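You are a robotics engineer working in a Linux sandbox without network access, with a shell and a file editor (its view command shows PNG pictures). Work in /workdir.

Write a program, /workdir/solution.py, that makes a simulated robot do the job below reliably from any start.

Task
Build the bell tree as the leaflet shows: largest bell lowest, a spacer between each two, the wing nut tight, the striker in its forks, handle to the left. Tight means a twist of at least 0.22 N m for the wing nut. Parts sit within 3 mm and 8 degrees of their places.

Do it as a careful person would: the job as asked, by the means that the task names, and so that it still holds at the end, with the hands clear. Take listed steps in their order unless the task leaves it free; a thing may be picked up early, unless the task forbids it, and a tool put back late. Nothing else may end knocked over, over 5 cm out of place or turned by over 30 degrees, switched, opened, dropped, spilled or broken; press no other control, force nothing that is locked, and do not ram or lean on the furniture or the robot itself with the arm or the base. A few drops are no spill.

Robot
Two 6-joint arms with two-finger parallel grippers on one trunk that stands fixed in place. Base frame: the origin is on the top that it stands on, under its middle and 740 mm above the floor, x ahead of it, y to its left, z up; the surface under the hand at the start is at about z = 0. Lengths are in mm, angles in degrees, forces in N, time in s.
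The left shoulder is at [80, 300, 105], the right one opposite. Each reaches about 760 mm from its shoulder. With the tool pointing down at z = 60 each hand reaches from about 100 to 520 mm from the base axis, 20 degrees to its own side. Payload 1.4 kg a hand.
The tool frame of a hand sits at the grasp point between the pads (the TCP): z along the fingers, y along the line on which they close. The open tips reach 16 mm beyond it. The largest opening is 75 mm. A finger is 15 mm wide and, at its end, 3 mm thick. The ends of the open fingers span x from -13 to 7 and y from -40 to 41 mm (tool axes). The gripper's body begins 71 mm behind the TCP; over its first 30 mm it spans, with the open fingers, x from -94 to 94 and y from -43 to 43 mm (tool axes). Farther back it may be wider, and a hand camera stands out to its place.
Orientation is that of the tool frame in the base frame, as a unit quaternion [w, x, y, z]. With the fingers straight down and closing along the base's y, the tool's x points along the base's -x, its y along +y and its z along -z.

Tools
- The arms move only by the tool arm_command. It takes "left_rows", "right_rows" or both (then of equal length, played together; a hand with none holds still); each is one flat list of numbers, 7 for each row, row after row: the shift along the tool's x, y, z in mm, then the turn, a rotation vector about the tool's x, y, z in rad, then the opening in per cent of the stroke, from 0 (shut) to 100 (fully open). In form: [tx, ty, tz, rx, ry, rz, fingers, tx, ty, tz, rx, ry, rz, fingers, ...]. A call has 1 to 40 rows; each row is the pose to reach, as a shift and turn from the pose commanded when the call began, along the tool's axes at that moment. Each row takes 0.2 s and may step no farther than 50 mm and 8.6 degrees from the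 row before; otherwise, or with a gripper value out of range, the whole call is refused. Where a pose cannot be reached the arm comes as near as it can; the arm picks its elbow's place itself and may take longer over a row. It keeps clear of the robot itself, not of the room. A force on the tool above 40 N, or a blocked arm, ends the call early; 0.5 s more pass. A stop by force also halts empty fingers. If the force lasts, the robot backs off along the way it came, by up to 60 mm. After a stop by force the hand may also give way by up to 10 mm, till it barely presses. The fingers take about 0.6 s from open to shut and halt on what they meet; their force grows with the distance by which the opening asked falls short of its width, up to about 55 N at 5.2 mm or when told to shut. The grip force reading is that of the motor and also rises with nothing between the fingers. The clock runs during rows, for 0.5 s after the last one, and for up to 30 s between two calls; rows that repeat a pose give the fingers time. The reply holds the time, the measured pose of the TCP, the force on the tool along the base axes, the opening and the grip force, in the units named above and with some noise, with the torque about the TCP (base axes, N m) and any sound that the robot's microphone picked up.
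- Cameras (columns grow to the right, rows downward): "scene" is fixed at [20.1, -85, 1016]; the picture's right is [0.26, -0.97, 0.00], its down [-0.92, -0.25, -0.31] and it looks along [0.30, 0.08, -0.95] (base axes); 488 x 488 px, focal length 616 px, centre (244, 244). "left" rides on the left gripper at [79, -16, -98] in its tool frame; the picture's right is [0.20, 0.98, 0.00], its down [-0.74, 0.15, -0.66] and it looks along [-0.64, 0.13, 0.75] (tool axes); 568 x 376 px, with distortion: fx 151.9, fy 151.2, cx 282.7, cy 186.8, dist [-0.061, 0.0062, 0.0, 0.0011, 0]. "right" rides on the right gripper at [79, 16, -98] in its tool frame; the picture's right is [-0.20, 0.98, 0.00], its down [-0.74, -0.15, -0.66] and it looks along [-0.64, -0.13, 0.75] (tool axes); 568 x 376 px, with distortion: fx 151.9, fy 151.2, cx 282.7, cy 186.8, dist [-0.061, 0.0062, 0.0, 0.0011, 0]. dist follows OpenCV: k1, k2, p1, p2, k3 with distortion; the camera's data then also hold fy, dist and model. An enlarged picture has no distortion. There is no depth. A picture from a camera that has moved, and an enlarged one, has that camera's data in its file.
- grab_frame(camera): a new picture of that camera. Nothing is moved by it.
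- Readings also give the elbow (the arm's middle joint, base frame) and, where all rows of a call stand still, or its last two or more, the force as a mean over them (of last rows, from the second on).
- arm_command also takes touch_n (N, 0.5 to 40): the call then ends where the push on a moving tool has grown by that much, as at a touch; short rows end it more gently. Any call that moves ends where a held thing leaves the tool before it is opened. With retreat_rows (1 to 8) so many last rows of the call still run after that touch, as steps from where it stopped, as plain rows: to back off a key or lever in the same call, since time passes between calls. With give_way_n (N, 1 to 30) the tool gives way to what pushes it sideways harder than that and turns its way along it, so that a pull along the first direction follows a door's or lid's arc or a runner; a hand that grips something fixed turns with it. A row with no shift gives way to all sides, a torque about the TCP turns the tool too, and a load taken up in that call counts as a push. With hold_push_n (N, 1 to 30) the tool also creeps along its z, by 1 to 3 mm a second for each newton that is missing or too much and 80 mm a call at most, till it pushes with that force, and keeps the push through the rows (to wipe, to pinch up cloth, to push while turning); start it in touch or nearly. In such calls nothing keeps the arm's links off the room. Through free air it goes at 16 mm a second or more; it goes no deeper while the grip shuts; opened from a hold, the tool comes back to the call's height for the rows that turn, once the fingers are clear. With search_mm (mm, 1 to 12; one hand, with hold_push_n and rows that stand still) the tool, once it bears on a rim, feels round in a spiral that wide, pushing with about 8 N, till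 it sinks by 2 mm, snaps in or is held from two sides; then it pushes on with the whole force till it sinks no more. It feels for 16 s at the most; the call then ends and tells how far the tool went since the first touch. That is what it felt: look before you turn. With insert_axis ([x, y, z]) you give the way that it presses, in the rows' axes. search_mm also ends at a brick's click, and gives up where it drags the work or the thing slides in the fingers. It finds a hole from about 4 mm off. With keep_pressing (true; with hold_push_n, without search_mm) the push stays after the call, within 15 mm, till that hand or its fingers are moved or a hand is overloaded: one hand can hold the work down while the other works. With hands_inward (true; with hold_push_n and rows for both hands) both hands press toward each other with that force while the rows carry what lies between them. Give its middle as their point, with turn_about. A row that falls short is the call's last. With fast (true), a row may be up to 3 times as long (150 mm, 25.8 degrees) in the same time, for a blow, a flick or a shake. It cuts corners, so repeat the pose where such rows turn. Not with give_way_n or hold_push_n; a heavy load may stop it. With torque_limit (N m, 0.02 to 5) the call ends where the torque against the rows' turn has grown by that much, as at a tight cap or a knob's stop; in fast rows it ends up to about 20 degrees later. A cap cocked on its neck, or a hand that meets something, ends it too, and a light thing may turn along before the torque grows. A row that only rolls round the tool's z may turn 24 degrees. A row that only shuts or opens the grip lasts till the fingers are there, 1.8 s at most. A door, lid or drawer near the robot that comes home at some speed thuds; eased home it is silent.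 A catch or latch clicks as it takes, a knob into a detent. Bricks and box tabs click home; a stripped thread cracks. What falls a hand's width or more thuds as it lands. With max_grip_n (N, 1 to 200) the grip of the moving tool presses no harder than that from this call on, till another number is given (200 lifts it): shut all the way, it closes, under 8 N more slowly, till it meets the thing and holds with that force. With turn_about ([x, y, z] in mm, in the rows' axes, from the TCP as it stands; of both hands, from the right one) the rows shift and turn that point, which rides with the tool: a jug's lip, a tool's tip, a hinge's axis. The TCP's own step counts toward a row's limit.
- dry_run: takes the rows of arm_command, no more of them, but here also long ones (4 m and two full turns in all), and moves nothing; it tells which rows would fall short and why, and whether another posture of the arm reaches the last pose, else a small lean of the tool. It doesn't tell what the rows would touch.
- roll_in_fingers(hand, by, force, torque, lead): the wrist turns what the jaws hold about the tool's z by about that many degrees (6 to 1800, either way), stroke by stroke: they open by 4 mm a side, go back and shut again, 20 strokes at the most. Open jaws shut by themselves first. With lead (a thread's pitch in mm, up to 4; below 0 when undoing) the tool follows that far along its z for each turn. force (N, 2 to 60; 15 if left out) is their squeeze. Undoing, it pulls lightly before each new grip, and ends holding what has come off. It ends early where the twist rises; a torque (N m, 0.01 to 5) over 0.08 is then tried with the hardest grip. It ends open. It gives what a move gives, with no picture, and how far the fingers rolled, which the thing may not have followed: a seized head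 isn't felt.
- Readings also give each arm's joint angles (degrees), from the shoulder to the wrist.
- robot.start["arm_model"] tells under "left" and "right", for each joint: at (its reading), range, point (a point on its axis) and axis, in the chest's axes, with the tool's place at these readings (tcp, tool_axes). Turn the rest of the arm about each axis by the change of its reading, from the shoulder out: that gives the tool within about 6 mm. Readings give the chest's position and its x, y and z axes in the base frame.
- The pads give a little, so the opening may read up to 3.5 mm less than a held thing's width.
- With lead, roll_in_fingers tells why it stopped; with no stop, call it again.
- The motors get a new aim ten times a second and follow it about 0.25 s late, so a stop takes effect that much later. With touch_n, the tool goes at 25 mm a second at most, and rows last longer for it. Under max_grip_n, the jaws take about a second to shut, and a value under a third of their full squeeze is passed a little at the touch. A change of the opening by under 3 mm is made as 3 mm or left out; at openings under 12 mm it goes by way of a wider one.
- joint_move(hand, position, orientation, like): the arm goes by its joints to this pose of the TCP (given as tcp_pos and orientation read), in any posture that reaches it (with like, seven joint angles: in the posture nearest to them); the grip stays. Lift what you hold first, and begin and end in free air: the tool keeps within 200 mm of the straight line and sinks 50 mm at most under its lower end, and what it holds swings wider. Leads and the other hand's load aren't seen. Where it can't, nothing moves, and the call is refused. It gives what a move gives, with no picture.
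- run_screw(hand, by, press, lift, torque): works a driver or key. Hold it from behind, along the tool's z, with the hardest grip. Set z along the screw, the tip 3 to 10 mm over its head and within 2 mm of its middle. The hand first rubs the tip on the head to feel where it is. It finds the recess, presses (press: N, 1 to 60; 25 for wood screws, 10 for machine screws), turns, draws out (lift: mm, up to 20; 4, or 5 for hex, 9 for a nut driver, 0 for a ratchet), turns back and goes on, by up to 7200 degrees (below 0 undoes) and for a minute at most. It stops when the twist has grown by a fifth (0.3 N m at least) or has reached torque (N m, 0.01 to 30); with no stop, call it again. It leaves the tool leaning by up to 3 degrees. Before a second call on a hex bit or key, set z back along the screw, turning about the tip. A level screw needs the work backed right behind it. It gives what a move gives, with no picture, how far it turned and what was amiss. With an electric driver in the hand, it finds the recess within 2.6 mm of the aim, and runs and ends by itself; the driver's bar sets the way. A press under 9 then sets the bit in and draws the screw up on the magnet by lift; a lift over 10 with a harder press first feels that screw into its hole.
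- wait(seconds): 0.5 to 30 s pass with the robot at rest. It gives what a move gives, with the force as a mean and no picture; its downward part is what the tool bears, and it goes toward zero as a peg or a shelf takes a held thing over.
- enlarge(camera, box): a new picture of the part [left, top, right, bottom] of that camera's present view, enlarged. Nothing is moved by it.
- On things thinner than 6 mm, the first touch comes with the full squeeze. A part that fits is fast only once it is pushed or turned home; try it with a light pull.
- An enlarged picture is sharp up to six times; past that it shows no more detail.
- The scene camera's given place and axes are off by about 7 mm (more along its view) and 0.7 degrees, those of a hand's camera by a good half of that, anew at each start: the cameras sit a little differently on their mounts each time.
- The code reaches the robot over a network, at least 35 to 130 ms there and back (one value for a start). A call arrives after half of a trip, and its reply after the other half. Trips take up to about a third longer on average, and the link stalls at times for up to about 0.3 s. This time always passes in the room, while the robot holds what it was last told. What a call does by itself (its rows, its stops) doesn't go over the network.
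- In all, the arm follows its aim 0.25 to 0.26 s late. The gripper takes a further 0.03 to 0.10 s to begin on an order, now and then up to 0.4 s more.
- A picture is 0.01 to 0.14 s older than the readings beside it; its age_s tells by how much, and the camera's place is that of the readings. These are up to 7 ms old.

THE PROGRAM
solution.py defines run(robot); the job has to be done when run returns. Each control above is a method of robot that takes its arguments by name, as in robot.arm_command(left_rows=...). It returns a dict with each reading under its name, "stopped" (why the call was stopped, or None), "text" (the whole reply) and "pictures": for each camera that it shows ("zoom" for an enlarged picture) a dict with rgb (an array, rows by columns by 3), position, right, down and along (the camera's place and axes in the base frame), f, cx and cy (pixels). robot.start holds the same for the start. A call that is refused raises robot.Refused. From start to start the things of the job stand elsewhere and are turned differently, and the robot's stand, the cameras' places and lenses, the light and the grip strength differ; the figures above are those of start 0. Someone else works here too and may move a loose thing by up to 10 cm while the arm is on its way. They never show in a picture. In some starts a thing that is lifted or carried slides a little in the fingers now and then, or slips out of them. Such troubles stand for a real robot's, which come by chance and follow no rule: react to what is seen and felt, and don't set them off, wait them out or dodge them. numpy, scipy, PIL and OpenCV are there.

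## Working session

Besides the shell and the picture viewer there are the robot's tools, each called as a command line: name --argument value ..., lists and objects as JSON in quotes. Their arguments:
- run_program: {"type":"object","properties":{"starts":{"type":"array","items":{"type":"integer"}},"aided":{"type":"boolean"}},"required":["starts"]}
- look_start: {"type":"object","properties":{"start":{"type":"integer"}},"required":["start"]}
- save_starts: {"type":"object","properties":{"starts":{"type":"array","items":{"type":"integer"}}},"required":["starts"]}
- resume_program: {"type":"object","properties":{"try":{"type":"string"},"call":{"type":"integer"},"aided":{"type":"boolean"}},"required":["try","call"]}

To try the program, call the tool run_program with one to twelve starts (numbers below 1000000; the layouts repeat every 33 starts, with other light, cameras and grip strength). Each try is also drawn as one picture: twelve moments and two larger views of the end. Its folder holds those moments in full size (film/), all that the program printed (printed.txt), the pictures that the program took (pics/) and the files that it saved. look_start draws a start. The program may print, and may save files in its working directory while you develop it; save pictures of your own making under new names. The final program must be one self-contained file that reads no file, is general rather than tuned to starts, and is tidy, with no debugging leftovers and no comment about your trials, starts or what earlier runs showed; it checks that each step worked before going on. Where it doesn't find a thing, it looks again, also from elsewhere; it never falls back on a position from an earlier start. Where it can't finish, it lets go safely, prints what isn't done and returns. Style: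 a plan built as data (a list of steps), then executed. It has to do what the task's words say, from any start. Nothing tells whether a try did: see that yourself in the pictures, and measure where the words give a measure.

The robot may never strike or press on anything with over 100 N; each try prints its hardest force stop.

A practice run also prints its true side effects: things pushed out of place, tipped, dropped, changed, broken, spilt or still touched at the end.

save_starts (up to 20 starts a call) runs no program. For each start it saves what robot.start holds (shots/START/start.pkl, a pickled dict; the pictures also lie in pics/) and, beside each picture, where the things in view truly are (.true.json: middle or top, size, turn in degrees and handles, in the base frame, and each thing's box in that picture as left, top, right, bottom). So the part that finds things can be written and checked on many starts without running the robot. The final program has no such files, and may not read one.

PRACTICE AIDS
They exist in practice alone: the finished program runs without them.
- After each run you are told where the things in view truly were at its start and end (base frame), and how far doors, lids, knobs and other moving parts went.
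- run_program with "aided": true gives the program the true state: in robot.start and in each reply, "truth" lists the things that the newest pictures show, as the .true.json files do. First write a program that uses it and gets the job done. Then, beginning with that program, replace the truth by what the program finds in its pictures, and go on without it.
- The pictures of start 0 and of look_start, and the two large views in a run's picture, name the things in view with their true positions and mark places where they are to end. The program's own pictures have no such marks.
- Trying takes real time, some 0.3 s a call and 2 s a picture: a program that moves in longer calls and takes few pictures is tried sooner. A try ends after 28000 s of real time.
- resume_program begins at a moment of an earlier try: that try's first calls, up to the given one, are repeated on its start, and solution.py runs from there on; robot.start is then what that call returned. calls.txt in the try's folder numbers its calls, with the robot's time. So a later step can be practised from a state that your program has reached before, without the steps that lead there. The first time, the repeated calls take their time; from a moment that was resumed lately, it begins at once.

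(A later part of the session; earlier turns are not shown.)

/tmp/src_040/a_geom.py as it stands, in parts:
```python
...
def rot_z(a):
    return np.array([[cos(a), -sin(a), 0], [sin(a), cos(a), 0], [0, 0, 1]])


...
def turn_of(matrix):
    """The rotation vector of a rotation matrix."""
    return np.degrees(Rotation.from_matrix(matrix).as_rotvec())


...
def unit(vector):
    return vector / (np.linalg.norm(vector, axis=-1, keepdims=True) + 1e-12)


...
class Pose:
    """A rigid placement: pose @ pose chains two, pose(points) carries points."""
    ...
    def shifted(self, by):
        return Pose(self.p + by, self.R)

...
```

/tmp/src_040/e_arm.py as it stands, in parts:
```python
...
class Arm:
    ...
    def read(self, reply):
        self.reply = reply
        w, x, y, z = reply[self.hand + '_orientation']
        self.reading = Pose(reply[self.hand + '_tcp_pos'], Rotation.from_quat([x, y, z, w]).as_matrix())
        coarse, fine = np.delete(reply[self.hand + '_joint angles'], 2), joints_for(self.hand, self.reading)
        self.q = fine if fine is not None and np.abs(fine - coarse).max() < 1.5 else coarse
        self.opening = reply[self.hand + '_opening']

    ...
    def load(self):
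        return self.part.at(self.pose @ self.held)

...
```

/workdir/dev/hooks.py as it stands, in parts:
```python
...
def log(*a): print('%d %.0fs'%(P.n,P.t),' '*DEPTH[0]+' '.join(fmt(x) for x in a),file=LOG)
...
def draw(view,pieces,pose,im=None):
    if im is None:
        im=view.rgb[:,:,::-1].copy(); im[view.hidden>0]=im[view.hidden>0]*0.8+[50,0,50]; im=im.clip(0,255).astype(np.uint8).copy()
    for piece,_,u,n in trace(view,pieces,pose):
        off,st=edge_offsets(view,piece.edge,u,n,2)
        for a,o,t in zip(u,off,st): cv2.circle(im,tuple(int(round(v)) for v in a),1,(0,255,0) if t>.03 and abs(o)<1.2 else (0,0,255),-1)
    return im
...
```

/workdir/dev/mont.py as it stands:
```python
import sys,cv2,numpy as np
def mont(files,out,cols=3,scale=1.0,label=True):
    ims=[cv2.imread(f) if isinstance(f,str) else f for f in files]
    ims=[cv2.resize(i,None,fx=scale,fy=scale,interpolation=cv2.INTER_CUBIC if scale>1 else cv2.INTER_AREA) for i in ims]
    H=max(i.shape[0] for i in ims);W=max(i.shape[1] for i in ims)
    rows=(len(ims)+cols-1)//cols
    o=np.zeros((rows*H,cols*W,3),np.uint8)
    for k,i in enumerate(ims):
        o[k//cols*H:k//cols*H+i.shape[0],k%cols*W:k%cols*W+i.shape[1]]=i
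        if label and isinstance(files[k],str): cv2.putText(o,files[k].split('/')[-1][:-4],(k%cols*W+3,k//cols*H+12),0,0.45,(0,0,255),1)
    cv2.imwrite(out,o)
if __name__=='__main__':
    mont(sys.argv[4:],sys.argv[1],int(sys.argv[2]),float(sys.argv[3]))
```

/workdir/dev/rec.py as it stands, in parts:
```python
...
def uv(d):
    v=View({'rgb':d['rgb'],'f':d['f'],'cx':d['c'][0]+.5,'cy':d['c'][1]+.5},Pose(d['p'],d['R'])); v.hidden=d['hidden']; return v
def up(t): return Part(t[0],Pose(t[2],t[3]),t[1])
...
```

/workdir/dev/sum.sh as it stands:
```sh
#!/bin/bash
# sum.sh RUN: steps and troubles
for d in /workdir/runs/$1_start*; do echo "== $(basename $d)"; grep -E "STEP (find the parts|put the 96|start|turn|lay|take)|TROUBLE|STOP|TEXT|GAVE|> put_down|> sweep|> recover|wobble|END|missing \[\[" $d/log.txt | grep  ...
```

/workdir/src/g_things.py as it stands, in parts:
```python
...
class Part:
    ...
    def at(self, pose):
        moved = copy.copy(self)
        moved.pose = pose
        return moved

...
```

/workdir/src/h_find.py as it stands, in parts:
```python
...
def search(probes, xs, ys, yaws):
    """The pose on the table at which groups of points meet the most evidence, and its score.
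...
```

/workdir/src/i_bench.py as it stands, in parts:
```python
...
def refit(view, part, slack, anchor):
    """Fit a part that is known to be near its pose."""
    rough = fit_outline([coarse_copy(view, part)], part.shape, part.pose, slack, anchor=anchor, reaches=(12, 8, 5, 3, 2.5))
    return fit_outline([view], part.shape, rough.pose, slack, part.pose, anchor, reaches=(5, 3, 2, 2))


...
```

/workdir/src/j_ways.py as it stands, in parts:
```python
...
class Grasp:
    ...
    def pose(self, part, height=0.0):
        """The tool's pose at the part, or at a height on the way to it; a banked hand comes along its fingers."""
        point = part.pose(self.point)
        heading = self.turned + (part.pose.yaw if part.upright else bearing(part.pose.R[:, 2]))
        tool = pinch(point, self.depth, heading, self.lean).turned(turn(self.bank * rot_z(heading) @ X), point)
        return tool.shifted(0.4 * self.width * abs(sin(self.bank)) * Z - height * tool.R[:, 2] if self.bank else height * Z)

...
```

```bash
cd /workdir && dev/sum.sh 051 | grep -v "torque grew\|wobble\|^   (x" | cut -c1-150
```

```text
== 051_start132
37 62s STEP find the parts
59 86s STEP put the 96 mm bell on the rod
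494 634s  TEXT left hand out of reach, approached as far as the a rm can: row 2 (row 2: the arm would meet the robot's body; short
495 635s  TEXT left hand out of reach, approached as far as the a rm can: row 1 (row 1: the arm would meet the robot's body; short
508 647s TROUBLE in take the left hand does not get to the spacer 1.00/70 1.00/74
511 651s  TEXT left hand out of reach, approached as far as the a rm can: row 2 (row 2: the arm would meet the robot's body; short
695 721s  TEXT left hand out of reach, approached as far as the a rm can: row 2 (row 2: the arm would meet the robot's body; short
697 723s  TEXT left hand out of reach, approached as far as the a rm can: row 1 (row 1: the arm would meet the robot's body; short
732 751s TROUBLE in take the left hand does not get to the spacer 1.00/69 1.00/69
781 776s  TEXT left hand out of reach, approached as far as the a rm can: row 3 (row 3: the arm would meet the robot's body; short
784 778s  TEXT left hand out of reach, approached as far as the a rm can: row 2 (row 2: the arm would meet the robot's body; short
786 780s  TEXT left hand out of reach, approached as far as the a rm can: row 1 (row 1: the arm would meet the robot's body; short
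800 792s TROUBLE in take the left hand does not get to the spacer 1.00/75 1.00/78
803 796s  TEXT left hand out of reach, approached as far as the a rm can: row 2 (row 2: the arm would meet the robot's body; short
974 859s  STOP stopped in row 20 (right hand): the arm was blocked (arm near the robot's body); the comma
974 859s TROUBLE in take the right arm was stopped on its way 
1026 896s  TEXT left hand out of reach, approached as far as the a rm can: row 2 (row 2: the arm would meet the robot's body; shor
1027 898s  TEXT left hand out of reach, approached as far as the a rm can: row 1 (row 1: the arm would meet the robot's body; shor
1034 904s  TEXT left hand out of reach, approached as far as the a rm can: row 2 (row 2: the arm would meet the robot's body; shor
1035 905s  TEXT left hand out of reach, approached as far as the a rm can: row 1 (row 1: the arm would meet the robot's body; shor
1048 916s TROUBLE in take the left hand does not get to the spacer 0.99/67 1.00/68
1052 921s GAVE UP the left hand does not get to the spacer
1053 925s END cpu 205
== 051_start136
41 63s STEP find the parts
62 83s STEP put the 96 mm bell on the rod
605 644s > sweep 64 mm bell<[ 747.6 -303.8   -2.5] y-0 t1> right <[ 748.1 -303.3   46.7] y130 t105> [-51.7  39.4   0. ]
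792 841s STEP start the wing nut on the thread
809 862s > put_down left
941 1012s STEP turn the wing nut tight
1232 1579s STEP lay the striker in its forks
1243 1593s > put_down right
1324 1699s STEP take the hands away
1325 1704s END cpu 231
== 051_start143
39 59s STEP find the parts
60 83s STEP put the 96 mm bell on the rod
544 678s STEP start the wing nut on the thread
650 790s TROUBLE in enter the nut does not go on the rod 
768 904s TROUBLE in enter the nut does not go on the rod 
838 974s TROUBLE in enter the nut does not go on the rod 
938 1072s TROUBLE in enter the nut does not go on the rod 
1063 1192s TROUBLE in enter the nut does not go on the rod 
1129 1261s TEXT heard: thud 
1145 1280s GAVE UP the nut is not in its place
1146 1284s END cpu 246
== 051_start152
38 58s STEP find the parts
56 71s STEP put the 96 mm bell on the rod
399 500s > put_down left
507 636s > put_down left
588 733s STEP start the wing nut on the thread
636 788s STEP turn the wing nut tight
889 1294s STEP lay the striker in its forks
905 1313s > put_down right
965 1393s STEP take the hands away
966 1398s END cpu 215
== 051_start154
41 67s STEP find the parts
60 86s STEP put the 96 mm bell on the rod
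598 687s  TEXT right hand out of reach, approached as far as the  arm can: row 2 (row 2: the arm would meet the robot's body; shor
600 688s  TEXT right hand out of reach, approached as far as the  arm can: row 1 (row 1: the arm would meet the robot's body; shor
610 696s  TEXT right hand out of reach, approached as far as the  arm can: row 2 (row 2: the arm would meet the robot's body; shor
612 698s  TEXT right hand out of reach, approached as far as the  arm can: row 1 (row 1: the arm would meet the robot's body; shor
624 708s  TEXT right hand out of reach, approached as far as the  arm can: row 2 (row 2: the arm would meet the robot's body; shor
626 709s  TEXT right hand out of reach, approached as far as the  arm can: row 1 (row 1: the arm would meet the robot's body; shor
635 716s TROUBLE in take the right hand does not get to the spacer 1.00/79 1.00/79
684 754s > put_down left
772 866s STEP start the wing nut on the thread
834 966s STEP turn the wing nut tight
1089 1482s STEP lay the striker in its forks
1131 1525s TEXT right hand out of reach, approached as far as the  arm can: row 1 (row 1: the arm can't take that pose from this p
1181 1587s STEP take the hands away
1182 1592s END cpu 227
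== 051_start155
41 65s STEP find the parts
61 85s STEP put the 96 mm bell on the rod
649 749s STEP start the wing nut on the thread
713 823s STEP turn the wing nut tight
1000 1369s STEP lay the striker in its forks
1042 1420s STEP take the hands away
1043 1426s END cpu 209
== 051_start156
48 77s STEP find the parts
71 100s STEP put the 96 mm bell on the rod
304 374s  STOP stopped in row 5 (right hand): the held thing left the tool; the commanded pose is now the
304 374s TROUBLE in take the right hand was stopped 0.98/191 0.97/193
652 764s STEP start the wing nut on the thread
719 838s STEP turn the wing nut tight
1002 1381s STEP lay the striker in its forks
1021 1400s > put_down right
1083 1472s STEP take the hands away
1084 1479s END cpu 217
== 051_start160
43 74s STEP find the parts
69 104s STEP put the 96 mm bell on the rod
85 131s  STOP stopped in row 5 (right hand): the held thing left the tool; the commanded pose is now the
85 131s TROUBLE in take the right hand was stopped 0.90/171 0.87/177
431 603s  TEXT right hand out of reach, approached as far as the  arm can: row 23 (row 23: the arm would meet the other arm; short
434 606s  TEXT right hand out of reach, approached as far as the  arm can: row 1 (row 1: the arm would meet the other arm; short b
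450 619s  TEXT right hand out of reach, approached as far as the  arm can: row 2 (row 2: the arm would meet the other arm; short b
451 620s  TEXT right hand out of reach, approached as far as the  arm can: row 1 (row 1: the arm would meet the other arm; short b
456 626s  TEXT right hand out of reach, approached as far as the  arm can: row 3 (row 3: the arm would meet the other arm; short b
590 773s > put_down left
681 900s STEP start the wing nut on the thread
736 961s STEP turn the wing nut tight
1103 1620s STEP lay the striker in its forks
1117 1630s  TEXT right hand out of reach, approached as far as the  arm can: row 1 (row 1: the arm would meet the robot's body; sh
1124 1636s TROUBLE in take the right hand does not get to the striker 0.55/54 0.71/20
1180 1701s STEP take the hands away
1181 1707s END cpu 241
== 051_start161
39 57s STEP find the parts
57 72s STEP put the 96 mm bell on the rod
775 796s STEP start the wing nut on the thread
903 924s TROUBLE in enter the nut does not go on the rod 
1007 1029s STEP turn the wing nut tight
1312 1588s STEP lay the striker in its forks
1323 1603s > put_down right
1407 1708s STEP take the hands away
1408 1714s END cpu 241
== 051_start162
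38 62s STEP find the parts
70 98s STEP put the 96 mm bell on the rod
672 788s STEP start the wing nut on the thread
691 808s > put_down left
769 901s STEP turn the wing nut tight
1195 1611s STEP lay the striker in its forks
1240 1663s STEP take the hands away
1241 1668s END cpu 223
== 051_start164
40 60s STEP find the parts
62 87s STEP put the 96 mm bell on the rod
192 251s  TEXT right hand out of reach, approached as far as the  arm can: row 22 (row 22: the arm would meet the other arm; short
194 252s  TEXT right hand out of reach, approached as far as the  arm can: row 1 (row 1: the arm would meet the other arm; short b
231 288s  TEXT right hand out of reach, approached as far as the  arm can: row 4 (row 4: the arm would meet the other arm; short b
443 554s  STOP stopped in row 7 (right hand): the held thing left the tool; the commanded pose is now the
443 554s  TEXT heard: thud 
443 554s TROUBLE in enter the right arm was stopped on its way 
746 916s STEP start the wing nut on the thread
844 1035s STEP turn the wing nut tight
1132 1632s STEP lay the striker in its forks
1176 1690s STEP take the hands away
1177 1697s END cpu 239
```

```bash
cd /workdir && f=runs/051_start143/log.txt; n=$(grep -n "STEP start the wing" $f | cut -d: -f1); tail -n +$n $f | grep -v "scan\|refit" | head -120 | cut -c1-170
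```

```text
544 678s STEP start the wing nut on the thread
544 678s > take nut<[286.7 154.7   0.6] y73 t0> left lean 40 turned 180 bank 0 at [0.  0.  5.5]
548 688s   inspect -> nut<[282.4 156.1   0.2] y74 t1> 0.79/107 
548 688s  confirm left nut<[282.4 156.1   0.2] y74 t1> -> True  
549 690s  move z28 off [-0.6 -0.7  0.1] 0.1 deg op 34.70 F [ 2.1 -0.1  0.6]
551 691s  move z11 off [ 0.4 -0.3  0.6] 0.6 deg op 34.70 F [0.5 0.2 1.2]
559 698s  move z3 off [-0.4  0.   0.9] 0.3 deg op 34.60 F [-1.7  4.5 10.1]
561 701s  move z48 off [ 0.4  2.5 -4.1] 0.8 deg op 15.70 F [-0.2  0.9 -1.8]
562 701s  sight_held -> False 0.69/89 0.60/75 0.56/56 
562 701s > enter left -8.28
565 708s  sight_held -> False 0.51/52 
567 708s  sight_near -> <[234.6   1.4   1.5] y-105 t0> 0.86/532 0.86/532 
567 708s   seat [  1.2  -4.3 197.6]
574 716s  move z190 off [0.1 0.1 0.8] 0.1 deg op 15.70 F [0.5 0.1 0.6]
576 716s  sight_near -> <[234.6   2.5   0.8] y-105 t0> 0.88/364 0.86/527 
576 716s   seat [  0.1   4.8 183.5]
577 719s  move z175 off [0.1 0.  8.6] 1.3 deg op 15.70 seat [ -4.7   0.5 177.3] F [-0.6 -1.   4. ]
577 719s  FEEL nut left h-8 lean 40 [0 5] -> [  0.1   4.9 176.5] calls 10
579 721s  move z189 off [ 0.   0.4 -0.1] 0.3 deg op 15.70 F [-0.2  3.3 -3.2]
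581 721s  sight_near -> <[234.8   2.1   0.8] y-105 t0> 0.87/522 0.87/522 
581 721s   seat [ -0.2   0.9 181.9]
585 726s  move z189 off [ 0.2  0.4 -0.2] 0.2 deg op 15.60 F [-0.2 -2.2  1.7]
587 726s  sight_near -> <[236.3   2.5   1.3] y-105 t0> 0.86/521 0.86/521 
587 726s   seat [ -1.2  -0.7 181.4]
589 730s  move z189 off [-0.2 -0.4 -0.5] 0.1 deg op 15.60 F [ 0.8 -0.7  1.4]
591 730s  sight_near -> <[236.    2.8   0.9] y-105 t0> 0.89/371 0.87/521 
591 730s   seat [ -0.1  -0.5 181.9]
592 732s  move z175 off [-0.2  0.1  8.5] 1.0 deg op 15.60 seat [ -0.1   0.8 177.3] F [-0.8 -0.9  4.3]
592 732s  FEEL nut left h-8 lean 40 [0 0] -> [ -0.2   0.  176.5] calls 15
596 736s  move z189 off [-0.4  0.3 -0.3] 0.3 deg op 15.60 F [ 0.2 -0.8  0.8]
598 736s  sight_near -> <[235.4   1.9   1.4] y-105 t0> 0.87/357 0.85/507 
598 736s   seat [ -1.    0.8 181.3]
599 739s  move z175 off [0.7 0.9 8.1] 1.4 deg op 15.60 seat [ -1.1   0.3 177.4] F [-0.3 -1.2  4. ]
599 739s  FEEL nut left h-8 lean 40 [-1.20 0] -> [ -0.4   0.7 176.1] calls 7
603 744s  move z189 off [-0.2  0.5 -0.2] 0.4 deg op 15.60 F [ 0.5 -2.8  1.4]
605 744s  sight_near -> <[235.9   2.1   1.3] y-105 t0> 0.87/362 0.86/519 
605 744s   seat [  1.1   0.4 181.8]
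606 746s  move z175 off [0.9 0.3 8.2] 1.2 deg op 15.60 seat [ -0.7   2.9 177.5] F [-0.1 -1.5  4.9]
606 746s  FEEL nut left h-8 lean 40 [1.50 0] -> [  2.4   0.1 176.2] calls 7
611 751s  move z189 off [-0.1  0.4 -0.1] 0.2 deg op 15.60 F [ 0.7  0.4 -2.5]
613 751s  sight_near -> <[234.7   1.8   1.6] y-105 t0> 0.87/359 0.85/513 
613 751s   seat [  0.3   2.6 181.7]
614 754s  move z176 off [0.4 2.1 7.9] 0.6 deg op 15.60 seat [ -3.9   0.3 177.4] F [ 0.3 -1.1  4.6]
614 754s  FEEL nut left h-8 lean 40 [-0.50 1.60] -> [ -0.1   3.6 175.8] calls 8
621 761s  move z190 off [ 0.1 -0.5 -0. ] 0.2 deg op 15.60 F [-0.3  2.5 -2.4]
623 761s  sight_near -> <[235.3   2.1   1. ] y-105 t0> 0.87/361 0.85/513 
623 761s   seat [ -1.   -2.3 182.6]
624 764s  move z175 off [-0.4  0.2  8.6] 1.6 deg op 15.60 seat [  1.5   0.2 177.5] F [-0.4 -1.3  4.7]
624 764s  FEEL nut left h-8 lean 40 [-0.50 -1.60] -> [ -0.9  -1.5 176.6] calls 10
631 771s  move z189 off [-1.5  1.4 -1.7] 0.4 deg op 15.60 F [0.5 0.1 1.3]
633 771s  sight_near -> <[234.6   1.6   0.6] y-105 t0> 0.89/359 0.86/498 
633 771s   seat [ -4.    1.8 180.7]
634 774s  move z189 off [ 0.2  0.5 -0.2] 0.1 deg op 15.50 F [ 0.3  0.7 -1. ]
636 774s  sight_near -> <[235.3   1.8   1.2] y-105 t0> 0.88/358 0.86/509 
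636 774s   seat [ -2.9   0.1 181.1]
637 778s  move z175 off [0.2 1.7 8.3] 1.2 deg op 15.50 seat [ -1.7  -2.5 177.4] F [-0.6 -1.8  5.4]
637 778s  FEEL nut left h-8 lean 40 [-3 0] -> [ -2.7   1.6 176.3] calls 13
640 781s  move z189 off [-0.4 -0.3 -0.2] 0.4 deg op 15.50 F [ 0.5 -2.8  1.4]
642 781s  sight_near -> <[236.4   3.2   1.2] y-105 t0> 0.88/366 0.86/527 
642 781s   seat [  1.4  -1.3 181.8]
647 787s  move z189 off [ 0.4 -0.4  0.1] 0.2 deg op 15.50 F [ 1.3 -0.2 -1.6]
649 787s  sight_near -> <[235.3   2.    1.6] y-105 t0> 0.87/528 0.87/528 
649 787s   seat [  4.3   0.6 181.7]
650 790s  move z176 off [0.4 0.7 7.8] 0.8 deg op 15.50 seat [ -1.2   4.2 177.4] F [-0.5 -2.   4.4]
650 790s  FEEL nut left h-8 lean 40 [3 0] -> [  3.4   0.6 175.8] calls 13
650 790s TROUBLE in enter the nut does not go on the rod 
650 790s > recover
654 795s > enter left -8.00
656 797s  sight_held -> False 0.55/56 
658 797s  sight_near -> <[234.9   1.6   1.3] y-105 t0> 0.86/538 0.86/538 
658 797s   seat [  1.8   1.5 198.8]
665 805s  move z189 off [ 1.5 -0.3  0.8] 0.6 deg op 15.50 F [ 0.2 -1.3  0.7]
667 805s  sight_near -> <[236.1   2.5   1.3] y-105 t0> 0.87/538 0.87/538 
667 805s   seat [  0.4   3.4 182.8]
668 809s  move z175 off [-0.1 -0.4  8.1] 1.6 deg op 15.50 seat [ -4.7   0.1 177.3] F [-0.8 -1.7  4. ]
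668 809s  FEEL nut left h-8 lean 40 [0 5] -> [  0.    4.5 176. ] calls 10
675 816s  move z189 off [-0.   0.7  1.3] 0.3 deg op 15.50 F [-0.5 -0.5  0.9]
677 816s  sight_near -> <[235.8   2.5   0.9] y-105 t0> 0.86/528 0.86/528 
677 816s   seat [  0.4   1.1 183.7]
680 820s  move z189 off [ 0.1  0.3 -0.2] 0.3 deg op 15.50 F [-0.4  2.5 -2.6]
682 820s  sight_near -> <[235.    2.8   1. ] y-105 t0> 0.87/360 0.85/513 
682 820s   seat [  0.7   0.5 181.7]
683 823s  move z175 off [1.1 0.8 8.6] 1.4 deg op 15.50 seat [ -0.5   2.  177.4] F [ 0.3 -2.1  4.8]
683 823s  FEEL nut left h-8 lean 40 [0 0] -> [  1.2   0.7 176.5] calls 15
690 830s  move z189 off [-0.9  0.8 -0.2] 0.4 deg op 15.50 F [ 0.   2.9 -3.2]
692 830s  sight_near -> <[234.6   2.    1.1] y-105 t0> 0.88/360 0.85/502 
692 830s   seat [ -1.9   1.4 181.6]
699 838s  move z189 off [-0.8  1.2  0.2] 0.2 deg op 15.50 F [ 0.3 -2.4  0.9]
701 838s  sight_near -> <[235.    2.1   1.2] y-105 t0> 0.89/368 0.86/516 
701 838s   seat [ -2.3   0.7 182.1]
704 842s  move z189 off [ 0.5 -0.  -0.6] 0.1 deg op 15.50 F [-0.1 -1.1 -1.2]
706 842s  sight_near -> <[236.    2.5   1.6] y-105 t0> 0.87/523 0.87/523 
706 842s   seat [ -1.7  -0.7 181.1]
707 845s  move z176 off [-0.8  0.4  7.6] 1.1 deg op 15.50 seat [ -0.3  -1.2 177.1] F [-1.3 -1.8  4.8]
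707 845s  FEEL nut left h-8 lean 40 [-1.20 0] -> [ -2.    0.3 175.6] calls 24
713 851s  move z190 off [ 0.5  0.  -0.1] 0.1 deg op 15.50 F [ 0.3 -1.8  0.6]
715 851s  sight_near -> <[236.4   3.5   1.2] y-104 t0> 0.86/361 0.84/509 
715 851s   seat [  1.6  -0.8 182.3]
716 854s  move z175 off [ 0.4 -0.2  8.4] 1.2 deg op 15.50 seat [  0.2   3.  177.5] F [-1.6 -1.3  5.2]
716 854s  FEEL nut left h-8 lean 40 [1.50 0] -> [  2.   -0.4 176.4] calls 9
722 860s  move z189 off [ 0.4 -0.  -0.3] 0.1 deg op 15.50 F [-0.6 -0.7 -1.2]
724 860s  sight_near -> <[235.8   2.6   1.6] y-105 t0> 0.88/527 0.88/527 
724 860s   seat [  0.6   2.4 181.3]
726 864s  move z190 off [-0.1  0.6 -0.2] 0.3 deg op 15.50 F [ 0.8  0.  -1.9]
728 864s  sight_near -> <[235.3   1.7   1.4] y-105 t0> 0.88/367 0.87/523 
728 864s   seat [  0.    3.  181.9]
733 870s  move z190 off [0.4 0.  0.2] 0.1 deg op 15.50 F [0.6 0.2 0.3]
735 870s  sight_near -> <[234.9   3.2   0.8] y-105 t0> 0.88/363 0.79/477 
735 870s   seat [ -0.4   1.1 182.9]
736 873s  move z175 off [1.1 1.9 8.5] 1.1 deg op 15.50 seat [ -2.9   1.6 177.2] F [-1.2 -1.6  4.7]
736 873s  FEEL nut left h-8 lean 40 [-0.50 1.60] -> [  0.6   3.4 176.5] calls 20
738 875s  move z189 off [-0.5  0.2  0.3] 0.3 deg op 15.50 F [ 0.4  1.  -2. ]
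740 875s  sight_near -> <[235.3   0.9   1.4] y-105 t0> 0.88/362 0.85/510 
740 875s   seat [ -0.7  -0.4 181.6]
741 878s  move z176 off [0.8 2.6 7.9] 0.8 deg op 15.50 seat [ -1.4   0.4 177.3] F [-0.2 -1.5  4.9]
741 878s  FEEL nut left h-8 lean 40 [-0.50 -1.60] -> [  0.3   0.9 175.9] calls 5
748 885s  move z190 off [ 0.1 -0.6 -2.2] 0.2 deg op 15.50 F [ 0.2 -1.4  1.8]
750 885s  sight_near -> <[236.    2.1   0.9] y-105 t0> 0.90/365 0.88/523 
750 885s   seat [ -3.7  -1.7 180.3]
755 891s  move z189 off [-0.3  0.5 -0.1] 0.4 deg op 15.50 F [ 0.4  1.9 -2. ]
```

```bash
cd /workdir && python3 dev/mont.py /tmp/m.png 3 0.9 $(find runs/051_start143 -maxdepth 1 \( -name 'd0548*' -o -name 'd0562*' -o -name 'd0565*' -o -name 'd0591*' -o -name 'd0656*' \) | sort | head -12)
```

```text
(no output)
```

View /tmp/m.png

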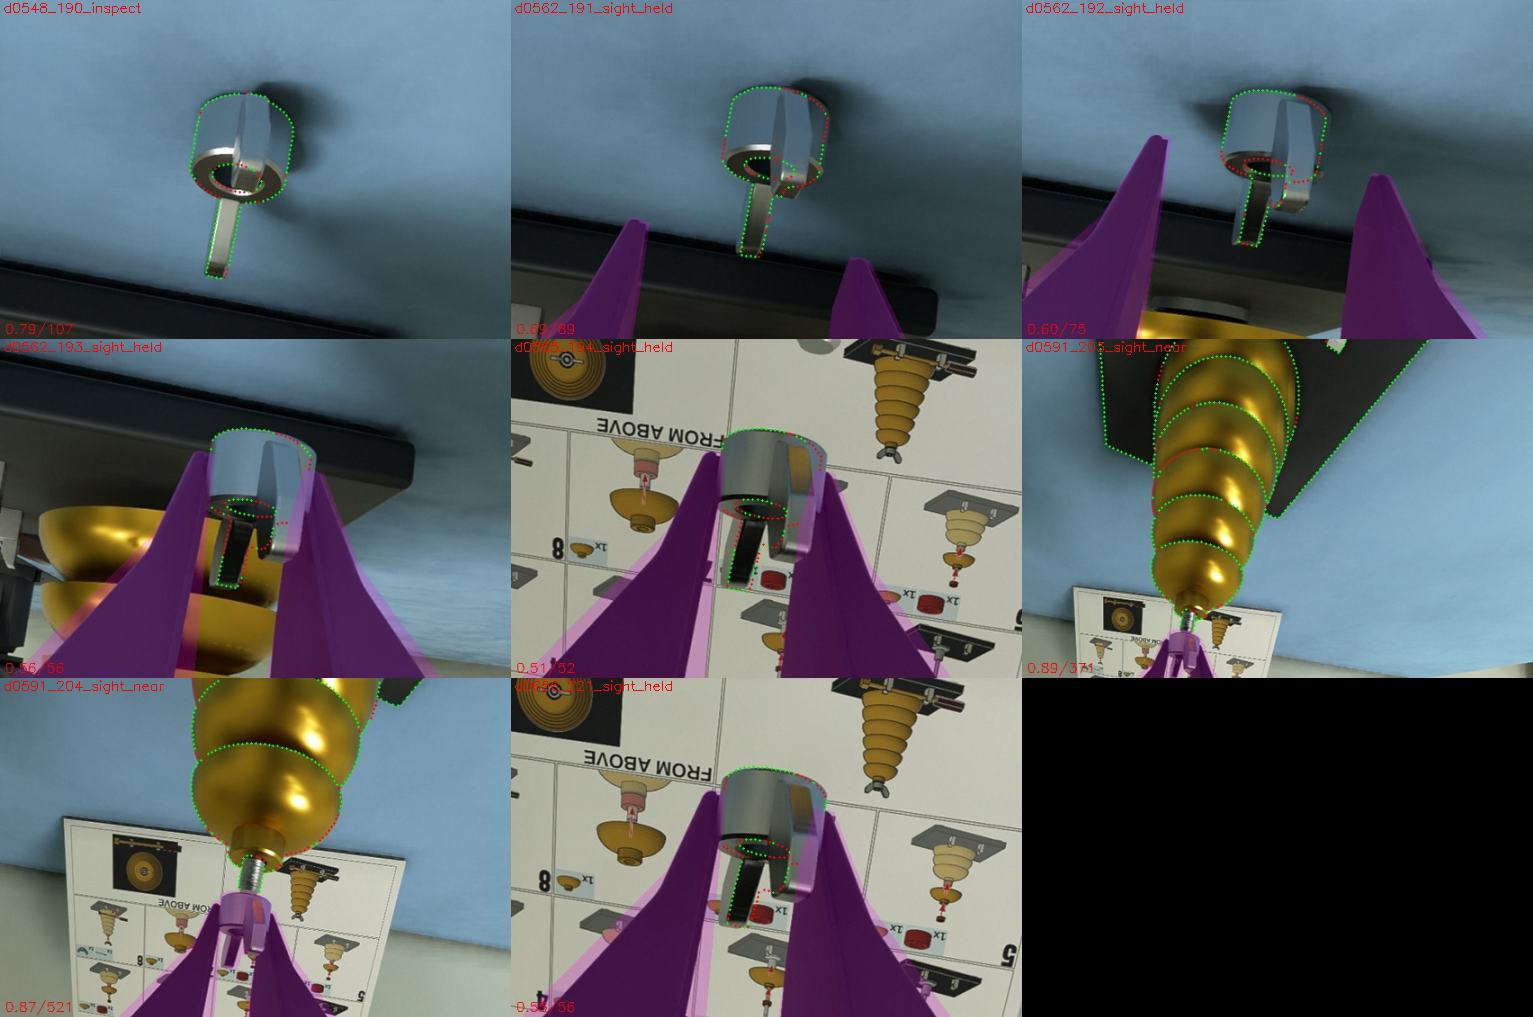

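```bash
cd /workdir && cat dev/lib.py dev/rec.py | head -60; f=runs/051_start143/log.txt; grep refit $f | awk '$1>=544' | cut -c1-120; awk '$1>=1063' $f | grep -E "FEEL|held|TEXT|sight_fitted" | cut -c1-120; cat src/h_find.py | sed -n '/def guess_nut/,/^def /p'
```

```text
import glob,sys,pickle,json
sys.path.insert(0,'/workdir/dev')
for _f in sorted(glob.glob('/workdir/src/*.py')): exec(compile(open(_f).read(),_f,'exec'))
from mont import mont
np.set_printoptions(precision=2,suppress=True,linewidth=170)
def draw(view,pieces,pose,s=2,im=None,col=(0,0,255),crop=False):
    if im is None:
        im=view.rgb[:,:,::-1].copy(); im[view.hidden>0]=im[view.hidden>0]*0.8+[50,0,50]
        im=cv2.resize(im.clip(0,255).astype(np.uint8),None,fx=s,fy=s,interpolation=cv2.INTER_CUBIC)
    allp=[]
    for piece,P,u,n in trace(view,pieces,pose):
        off,st=edge_offsets(view,piece.edge,u,n,2); allp.append(u)
        for a,o,t in zip(u,off,st): cv2.circle(im,tuple(int(v) for v in (a+.5)*s),1,(0,255,0) if t>.03 and abs(o)<1.2 else col,-1)
    if crop and allp:
        u=np.vstack(allp)*s; a=np.maximum(u.min(0)-20,0).astype(int); b=(u.max(0)+20).astype(int); im=im[a[1]:b[1],a[0]:b[0]]
    return im
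from lib import *
def uv(d):
    v=View({'rgb':d['rgb'],'f':d['f'],'cx':d['c'][0]+.5,'cy':d['c'][1]+.5},Pose(d['p'],d['R'])); v.hidden=d['hidden']; return v
def up(t): return Part(t[0],Pose(t[2],t[3]),t[1])
def things(k):
    th={}
    for c in ('scene','left','right'):
        for t in json.load(open(f'/workdir/shots/{k%33}/pics/000_{c}.true.json'))['things']: th[(t['name'],tuple(t['centre']))]=t
    return list(th.values())
def recs(run,kind):
    for f in sorted(glob.glob(f'/workdir/runs/{run}_start*/rec*.pkl')):
        d=pickle.load(open(f,'rb'))
        if d['guesses'][0][0]!=kind: continue
        k=int(f.split('start')[1].split('/')[0]); g=[up(t) for t in d['guesses']]; m=g[0].pose(g[0].middle)
        t=min(things(k),key=lambda t:size(np.array(t['centre'][:2])-m[:2])+(0 if kind in t['name'] and 'stand' not in t['name'] else 30))
        yield '%d/%s'%(k,f[-7:-4]),uv(d['view']),g,d['reach'],t,(kind in t['name'] and size(np.array(t['centre'][:2])-m[:2])<70)
550 690s  refit nut moved [ 1.  -0.8 -0.3] turn [-0.2 -1.   3. ] 0.69/89
552 691s  refit nut moved [-1.3 -5.3 -2. ] turn [ 0.  -0.5  1.6] 0.60/75
562 701s   refit nut moved [-0.2  0.1  0.8] turn [-0.8 -1.8  0.4] 0.56/56
565 708s   refit nut moved [-0.  -0.   0.2] turn [-0.6 -3.7  0.4] 0.51/52
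656 797s   refit nut moved [ 1.5  0.2 -1.8] turn [-1.3 -0.9  1.8] 0.55/56
774 910s   refit nut moved [-0.7  0.   1.5] turn [-1.2 -1.6  1.3] 0.52/51
844 980s   refit nut moved [-1.  -0.2  1.8] turn [ 0.3 -3.4  1.3] 0.57/57
944 1078s   refit nut moved [-0.3 -0.1  1.5] turn [ 1.6 -1.2 -0.6] 0.47/47
1069 1198s   refit nut moved [-0.4 -0.2  1.4] turn [ 0.6 -0.6  1.4] 0.50/50
1063 1192s  FEEL nut left h-8 lean 40 [3 0] -> [  4.3   2.  176.5] calls 24
1069 1198s  sight_held -> False 0.50/50 
1077 1205s  FEEL nut left h-8 lean 40 [0 5] -> [  0.4   3.7 176.7] calls 6
1091 1218s  FEEL nut left h-8 lean 40 [0 0] -> [ -1.4  -0.4 176.1] calls 14
1101 1228s  FEEL nut left h-8 lean 40 [-1.20 0] -> [ -1.2  -0.9 176.2] calls 10
1106 1234s  FEEL nut left h-8 lean 40 [1.50 0] -> [  1.2  -0.7 176.6] calls 5
1116 1244s  FEEL nut left h-8 lean 40 [-0.50 1.60] -> [ -1.2  -0.1 175.9] calls 10
1120 1248s  FEEL nut left h-8 lean 40 [-0.50 -1.60] -> [  1.6  -1.8 175.8] calls 4
1126 1254s  FEEL nut left h-8 lean 40 [-3 0] -> [ -4.   -0.5 174.2] calls 6
1129 1261s TEXT heard: thud 
1133 1262s sight_fitted -> None 0.16/20 
1137 1268s sight_fitted -> None 0.13/14 
1141 1274s sight_fitted -> None 0.19/18 
def guess_nut(view, spot, doubt):
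    """The nut near a spot, upright and on its side, by its upper faces, which mirror the ceiling."""
    def mirrored(points):
        return np.vstack([points, np.array(points) * [-1, 1, 1]])

    ridge = np.array([(10, 0, 15), (13, 0, 19.3), (16, 0, 21), (19, 0, 21)])
    upright = (lathe([(6.2, HUB_HEIGHT)], 10), mirrored(ridge),
               np.vstack([mirrored(ridge + 5 * Y), mirrored(ridge - 5 * Y), block((-4, 4), (-11, 11), [HUB_HEIGHT])]))
    lying = (block((-3, 0, 3), [8], (2, 6, 10)), mirrored([(12, 1.7, 7), (13, 1.7, 13), (18, 1.7, 14), (16, 1.7, 19), (19, 1.7, 19)]),
             mirrored([(8, 1.7, 19), (12, 1.7, 24), (18, 1.7, 24), (24, 1.7, 20), (24, 1.7, 13), (19, 1.7, 7), (14, 1.7, 1)]))
    steel = [evidence(view, np.where(surfaces(view)['steel'], 1, -1))]
    guesses, reach = [], np.arange(-doubt, doubt + 1, 2.0)
    for R in NUT_RESTS:
        nut = Part('nut', Pose()).resting(np.zeros(3), R)
        (hub, wings, around), period = (upright, 180) if nut.upright else (lying, 360)
        pose, score = search([(nut.pose(hub), 0.4, steel), (nut.pose(wings), 0.6, steel), (nut.pose(around), -0.6, steel)],
                             spot[0] + reach, spot[1] + reach, np.arange(0, period, 10))
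        guesses += [nut.at(pose @ nut.pose)] * bool(score > 0.5)
    return guesses


def blobs(mask):
```

```bash
cd /workdir && cat > /tmp/t2.py <<'E'
import sys; sys.path.insert(0,'/workdir/dev')
from rec import *
ims=[]
for f in sys.argv[1:]:
    d=pickle.load(open(f,'rb')); v=uv(d['view']); part=up(d['part']); a=d['anchor']
    ray=unit(part.pose(a)-v.pose.p); out=[]
    for along in (-6,-3,0,3,6):
        for yaw in (0,10,-10):
            st=part.at((part.pose@Pose(R=rot_z(yaw))).shifted(along*ray))
            fit=refit(v,st,d['slack'],a)
            out.append((fit.support,fit.count,along,yaw,(fit.pose(a)-part.pose(a))@ray,turn_of(part.pose.R.T@fit.pose.R),fit))
    out.sort(key=lambda o:-o[0]); print(f)
    for o in out[:6]: print('   %.2f/%d start %d %d range %.1f'%o[:5],o[5])
    ims.append(draw(v,part.shape,out[0][6].pose,crop=True))
    cv2.imwrite('/tmp/h%d.png'%len(ims),ims[-1])
E
python3 /tmp/t2.py runs/051_start143/refit{0550,0552,0562,0565,0656,0774}.pkl && python3 dev/mont.py /tmp/m.png 3 1 /tmp/h[1-6].png
```

```text
runs/051_start143/refit0550.pkl
   0.75/100 start -3 0 range -2.8 [0.16 0.22 1.76]
   0.74/99 start -6 0 range -2.9 [0.21 0.23 1.75]
   0.74/99 start -6 10 range -2.9 [0.21 0.24 1.76]
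   0.74/99 start -3 10 range -2.9 [0.24 0.24 1.74]
   0.69/89 start 0 0 range 0.7 [-0.98 -0.09  3.03]
   0.62/78 start 6 0 range 5.6 [-0.15 -0.44  2.97]
runs/051_start143/refit0552.pkl
   0.73/98 start -3 -10 range -2.0 [ 0.84  0.07 -4.79]
   0.73/98 start 3 -10 range -1.9 [ 0.87  0.08 -4.81]
   0.72/96 start 6 -10 range -1.9 [ 0.87  0.06 -4.81]
   0.71/95 start -6 -10 range -1.9 [ 0.87  0.06 -4.78]
   0.71/94 start 0 -10 range -1.9 [ 0.84  0.01 -4.8 ]
   0.64/79 start -3 0 range 5.8 [-0.45 -0.18  1.54]
runs/051_start143/refit0562.pkl
   0.78/83 start 0 -10 range -3.1 [ 0.16  0.56 -6.93]
   0.70/74 start 3 -10 range 0.1 [ 1.6   2.88 -8.33]
   0.69/76 start -6 -10 range -7.8 [ 0.57  3.86 -6.6 ]
   0.68/69 start 0 10 range -4.0 [-0.31 -1.55 12.27]
   0.65/68 start 6 -10 range 2.1 [ 2.05  1.67 -8.63]
   0.63/69 start -3 -10 range -4.4 [ 0.04  5.9  -8.36]
runs/051_start143/refit0565.pkl
   0.64/67 start -6 0 range -7.5 [-1.55  0.    0.85]
   0.61/64 start -3 10 range -7.8 [1.14 1.34 9.86]
   0.59/63 start -6 10 range -8.4 [ 0.9   0.92 10.22]
   0.59/61 start -6 -10 range -7.7 [-0.37  0.86 -9.35]
   0.59/61 start -3 -10 range -7.5 [-0.27  0.79 -9.26]
   0.58/45 start 3 10 range 1.1 [-1.4  -4.28 12.45]
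runs/051_start143/refit0656.pkl
   0.81/88 start -6 -10 range -7.3 [ 2.   -0.22 -7.95]
   0.81/88 start -3 -10 range -7.2 [ 1.97 -0.21 -7.95]
   0.69/72 start 3 -10 range 0.3 [ 2.15  3.79 -7.83]
   0.68/71 start -6 0 range -7.6 [-1.29  1.33  0.02]
   0.68/73 start 0 -10 range -3.4 [ 0.16  1.89 -7.91]
   0.61/64 start -6 10 range -8.1 [1.71 0.38 9.39]
runs/051_start143/refit0774.pkl
   0.83/86 start -6 -10 range -7.9 [ 2.2   0.31 -9.9 ]
   0.83/86 start -3 -10 range -7.8 [ 2.19  0.25 -9.9 ]
   0.65/68 start 0 -10 range -3.9 [ 0.39  2.47 -9.72]
   0.60/63 start -6 0 range -7.4 [-0.36  0.83 -1.25]
   0.60/61 start -6 10 range -7.3 [ 1.95 -2.84  9.9 ]
   0.58/58 start 3 -10 range -0.8 [ -0.23   0.59 -10.4 ]
```

View /tmp/m.png

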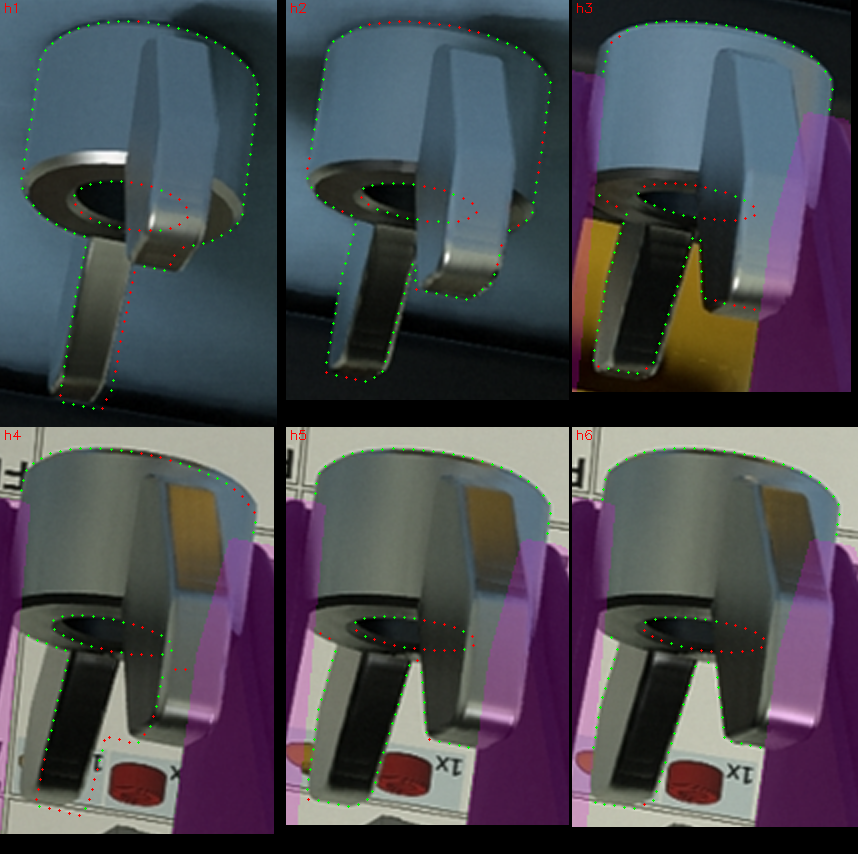

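```bash
cd /workdir && cat > /tmp/nutset.py <<'E'
# collect nut refit pickles with context
import sys,re; sys.path.insert(0,'/workdir/dev')
import glob,pickle
out=[]
for run in sorted(glob.glob('/workdir/runs/0[45]*_start*')):
    try: L=open(run+'/log.txt').read().split('\n')
    except: continue
    seq=[]
    for l in L:
        m=re.match(r'(\d+) \d+s\s+refit nut moved',l)
        if m: seq.append(('refit',int(m.group(1))))
        if '> take nut' in l: seq.append(('take',l))
        m=re.search(r'FEEL nut.*-> \[(.*?)\]',l)
        if m: seq.append(('feel',[float(x) for x in m.group(1).split()]))
    if seq: out.append((run,seq))
pickle.dump(out,open('/tmp/nutset.pkl','wb'))
for run,seq in out:
    print(run[-12:],' '.join({'refit':'r','take':'|T','feel':'f'}[k] for k,_ in seq)[:80],[v for k,v in seq if k=='feel'][-1:])
E
python3 /tmp/nutset.py
```

```text
/040_start33 |T |T |T |T r r |T |T |T |T |T |T []
/040_start34 |T r r r r f f [[0.8, -0.2, 173.2]]
/040_start35 |T r r r |T r r r r f f [[-0.3, -0.2, 173.4]]
/040_start36 |T |T r r r r f f [[1.1, 0.6, 172.7]]
/040_start38 |T r r r r f f f f f f [[1.0, -0.7, 172.4]]
/040_start39 |T |T |T r r r r f f [[0.0, 1.0, 173.3]]
/040_start46 |T r r r r f f [[0.1, -0.1, 174.9]]
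/041_start33 |T |T r r r |T r r r r f f [[0.1, 0.3, 173.9]]
/042_start37 |T r r r |T r r r r f f [[0.1, -0.1, 173.2]]
/042_start54 |T r r r r f f [[1.2, -1.4, 174.1]]
/042_start58 |T r r r r []
/042_start59 |T r r r r f f f f f f f f r f f f f f f f f [[4.2, -0.1, 172.8]]
/042_start60 |T r r r |T r r r r f f f f f f f f [[3.4, -0.8, 174.3]]
/042_start67 |T r r r r r []
049_start139 |T r r r r f f f f f f f f r f f f f [[1.3, -0.9, 172.7]]
049_start140 |T |T r r r r f f [[-0.2, 0.7, 173.4]]
049_start141 |T |T |T |T r r r r f f [[0.4, -0.2, 172.4]]
049_start142 |T r r r r f f [[0.3, 1.3, 172.4]]
049_start144 |T r r r r f f [[-0.6, 0.4, 173.0]]
049_start146 |T r r r r f f [[-0.5, 0.9, 173.1]]
049_start147 |T r r r |T r r r r f f f f f [[0.4, 1.5, 174.1]]
049_start148 |T |T r r r r f f [[-0.6, -0.8, 173.0]]
049_start149 |T r r r r f f [[0.8, -1.0, 173.0]]
049_start150 |T r r r r f f [[0.3, 1.3, 173.8]]
049_start151 |T r r r r f f [[-0.8, 0.5, 173.7]]
051_start136 |T r r r |T |T r r r r f f f f f f f [[-2.4, 0.4, 174.4]]
051_start143 |T r r r r f f f f f f f f r f f f f f f f f r f f f f f f f f r f f f f f f f f [[-4.0, -0.5, 174.2]]
051_start152 |T r r r r f f f [[-0.8, 0.4, 173.0]]
051_start154 |T |T |T |T r r r r f f [[0.8, 0.2, 173.9]]
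051_start155 |T r r r r f f [[0.5, 0.5, 172.8]]
051_start156 |T r r r r f f [[-0.5, 0.0, 172.5]]
051_start160 |T r r r r f f [[2.3, -1.4, 173.4]]
051_start161 |T r r r r f f f f f f f f r f f f f f f [[-1.0, -0.2, 173.1]]
051_start162 |T r r r |T |T r r r r f f [[0.4, 0.3, 173.5]]
051_start164 |T |T |T |T |T r r r r f f f [[-1.7, 0.3, 173.6]]
```

```bash
cd /workdir && for r in 049_start141 051_start154 051_start164 049_start148; do f=runs/$r/log.txt; echo == $r; n=$(grep -n "STEP start the wing" $f | cut -d: -f1); tail -n +$n $f | grep -E "take nut|inspect|SURVEY|refit nut|enter" | head -18 | cut -c1-130; grep -E "inspect -> nut" $f | head -1; done; grep -o '"name": "wing nut"[^}]*' shots/9/pics/000_scene.true.json | head -2
```

```text
== 049_start141
780 944s > take nut<[309.4 164.9   0.6] y-85 t0> left lean 45 turned 0 bank 0 at [0.  0.  5.5]
784 954s   inspect -> None 0.48/58 
787 959s  inspect -> nut<[310.8 163.9  -0. ] y-86 t0> 0.94/85 
787 959s SURVEY 1 missing [] stand <[339.6   5.4   0. ] y-12 t0>
787 959s > take nut<[310.8 163.9  -0. ] y-86 t0> left lean 45 turned 0 bank 0 at [0.  0.  5.5]
790 964s   inspect -> None 0.36/47 
793 969s  inspect -> nut<[310.2 163.6   1. ] y-86 t1> 0.86/94 
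793 969s SURVEY 1 missing [] stand <[339.6   5.4   0. ] y-12 t0>
793 969s > take nut<[310.2 163.6   1. ] y-86 t1> left lean 45 turned 0 bank 0 at [0.  0.  5.5]
795 974s   inspect -> None 0.71/89 
798 978s  inspect -> nut<[310.5 163.    0.5] y-86 t1> 0.90/104 
798 978s SURVEY 1 missing [] stand <[339.6   5.4   0. ] y-12 t0>
798 978s > take nut<[310.5 163.    0.5] y-86 t1> left lean 45 turned 0 bank 0 at [0.  0.  5.5]
800 982s   inspect -> nut<[311. 164.  -0.] y-86 t0> 0.79/95 
802 984s  refit nut moved [-0.4  1.3  0. ] turn [ 0.1 -0.5  1.6] 0.67/88
804 986s  refit nut moved [-0.2  0.1 -0.2] turn [-0.2  0.  -0.9] 0.90/95
808 990s   refit nut moved [-0.2  0.3  0.2] turn [-0.   0.7  0. ] 0.93/63
808 990s > enter left 5.10
47 79s  inspect -> nut<[309.4 164.9   0.6] y-85 t0> 0.89/118 
== 051_start154
772 866s > take nut<[274.3 285.2  -1. ] y-75 t0> left lean 45 turned 0 bank 0 at [0.  0.  5.5]
775 874s   inspect -> None 0.72/88 
778 881s  inspect -> nut<[275.3 287.1  -1.4] y-75 t0> 0.90/81 
778 881s SURVEY 1 missing [] stand <[286.5 -38.7   0. ] y-176 t0>
778 881s > take nut<[275.3 287.1  -1.4] y-75 t0> left lean 40 turned 0 bank 0 at [0.  0.  5.5]
781 889s   inspect -> None 0.60/71 
784 894s  inspect -> nut<[273.5 286.2  -0.1] y-75 t1> 0.85/87 
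784 894s SURVEY 1 missing [] stand <[286.5 -38.7   0. ] y-176 t0>
784 894s > take nut<[273.5 286.2  -0.1] y-75 t1> right lean 45 turned 180 bank 0 at [0.  0.  5.5]
787 903s   inspect -> None 0.73/93 
791 912s  inspect -> nut<[274.6 286.   -1.1] y-75 t1> 0.89/90 
791 912s SURVEY 1 missing [] stand <[286.5 -38.7   0. ] y-176 t0>
791 912s > take nut<[274.6 286.   -1.1] y-75 t1> left lean 45 turned 0 bank 0 at [0.  0.  5.5]
793 918s   inspect -> nut<[270.8 284.1  -0.6] y-74 t0> 0.69/85 
795 920s  refit nut moved [ 0.3 -1.9 -0.2] turn [ 0.  -0.1  3.4] 0.64/82
797 922s  refit nut moved [ 0.5 -0.4  0.5] turn [0.6 0.6 1.6] 0.67/68
802 927s   refit nut moved [-0.7 -0.2  0.8] turn [ 0.1 -0.1 -0.9] 0.59/43
802 927s > enter left -7.16
55 74s  inspect -> nut<[274.3 285.2  -1. ] y-75 t0> 0.93/52 
== 051_start164
746 916s > take nut<[307.4  51.4  -0.8] y-89 t0> left lean 45 turned 0 bank 0 at [0.  0.  5.5]
750 925s   inspect -> None 0.77/94 
753 929s  inspect -> nut<[306.5  48.2  -0. ] y-89 t0> 0.90/85 
753 929s SURVEY 1 missing [] stand <[ 291.  -116.8    0. ] y-133 t0>
753 929s > take nut<[306.5  48.2  -0. ] y-89 t0> left lean 45 turned 0 bank 0 at [0.  0.  5.5]
755 932s   inspect -> None 0.67/84 
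758 936s  inspect -> None  
759 936s  inspect -> nut<[307.5  50.8   0.7] y-87 t0> 0.81/69 
759 936s SURVEY 1 missing [] stand <[ 291.  -116.8    0. ] y-133 t0>
759 936s > take nut<[307.5  50.8   0.7] y-87 t0> left lean 45 turned 0 bank 0 at [0.  0.  5.5]
761 940s   inspect -> None 0.67/80 
764 944s  inspect -> nut<[307.3  49.2  -0. ] y-89 t0> 0.89/91 
764 944s SURVEY 1 missing [] stand <[ 291.  -116.8    0. ] y-133 t0>
764 944s > take nut<[307.3  49.2  -0. ] y-89 t0> left lean 45 turned 0 bank 0 at [0.  0.  5.5]
766 948s   inspect -> None 0.67/84 
769 952s  inspect -> None  
770 952s  inspect -> nut<[305.1  50.3  -0.5] y-89 t0> 0.88/86 
770 952s SURVEY 1 missing [] stand <[ 291.  -116.8    0. ] y-133 t0>
51 69s  inspect -> nut<[307.4  51.4  -0.8] y-89 t0> 0.93/84 
== 049_start148
794 975s > take nut<[310.8 265.2  -0.9] y-70 t0> left lean 45 turned 0 bank 0 at [0.  0.  5.5]
798 988s   inspect -> None 0.62/72 
801 997s  inspect -> None  
802 997s  inspect -> nut<[307.2 267.3  -3.4] y-70 t1> 0.74/84 
802 997s SURVEY 1 missing [] stand <[377.5  12.8   0. ] y-63 t0>
802 997s > take nut<[307.2 267.3  -3.4] y-70 t1> left lean 40 turned 0 bank 0 at [0.  0.  5.5]
805 1007s   inspect -> nut<[308.8 267.1   0.8] y-70 t0> 0.70/80 
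809 1011s  refit nut moved [-0.3 -1.2  0.1] turn [-0.1 -0.3  3.9] 0.64/87
812 1014s  refit nut moved [ 0.1 -0.7 -0.6] turn [ 0.4 -0.2 -3.8] 0.78/111
817 1020s   refit nut moved [ 0.   0.2 -0.7] turn [ 0.3  0.6 -0.2] 0.71/65
817 1020s > enter left -0.46
820 1027s   refit nut moved [-0.3  0.1  0.5] turn [ 0.2 -0.4 -0. ] 0.75/69
856 1068s enter -> <[377.7  14.2   1.5] y-63 t0>  cpu 11
1178 1668s   inspect -> striker<[ 148.4 -113.8    9.7] y-73 t0> 0.93/111 
55 79s  inspect -> nut<[310.8 265.2  -0.9] y-70 t0> 0.99/74 
"name": "wing nut", "centre": [308.0, 162.0, 11.0], "size": [42.0, 17.0, 21.0], "yaw": -85.0, "tilt": 0, "foot_top_z": [0.0, 21.0], "box": [157, 216, 178, 226]
```

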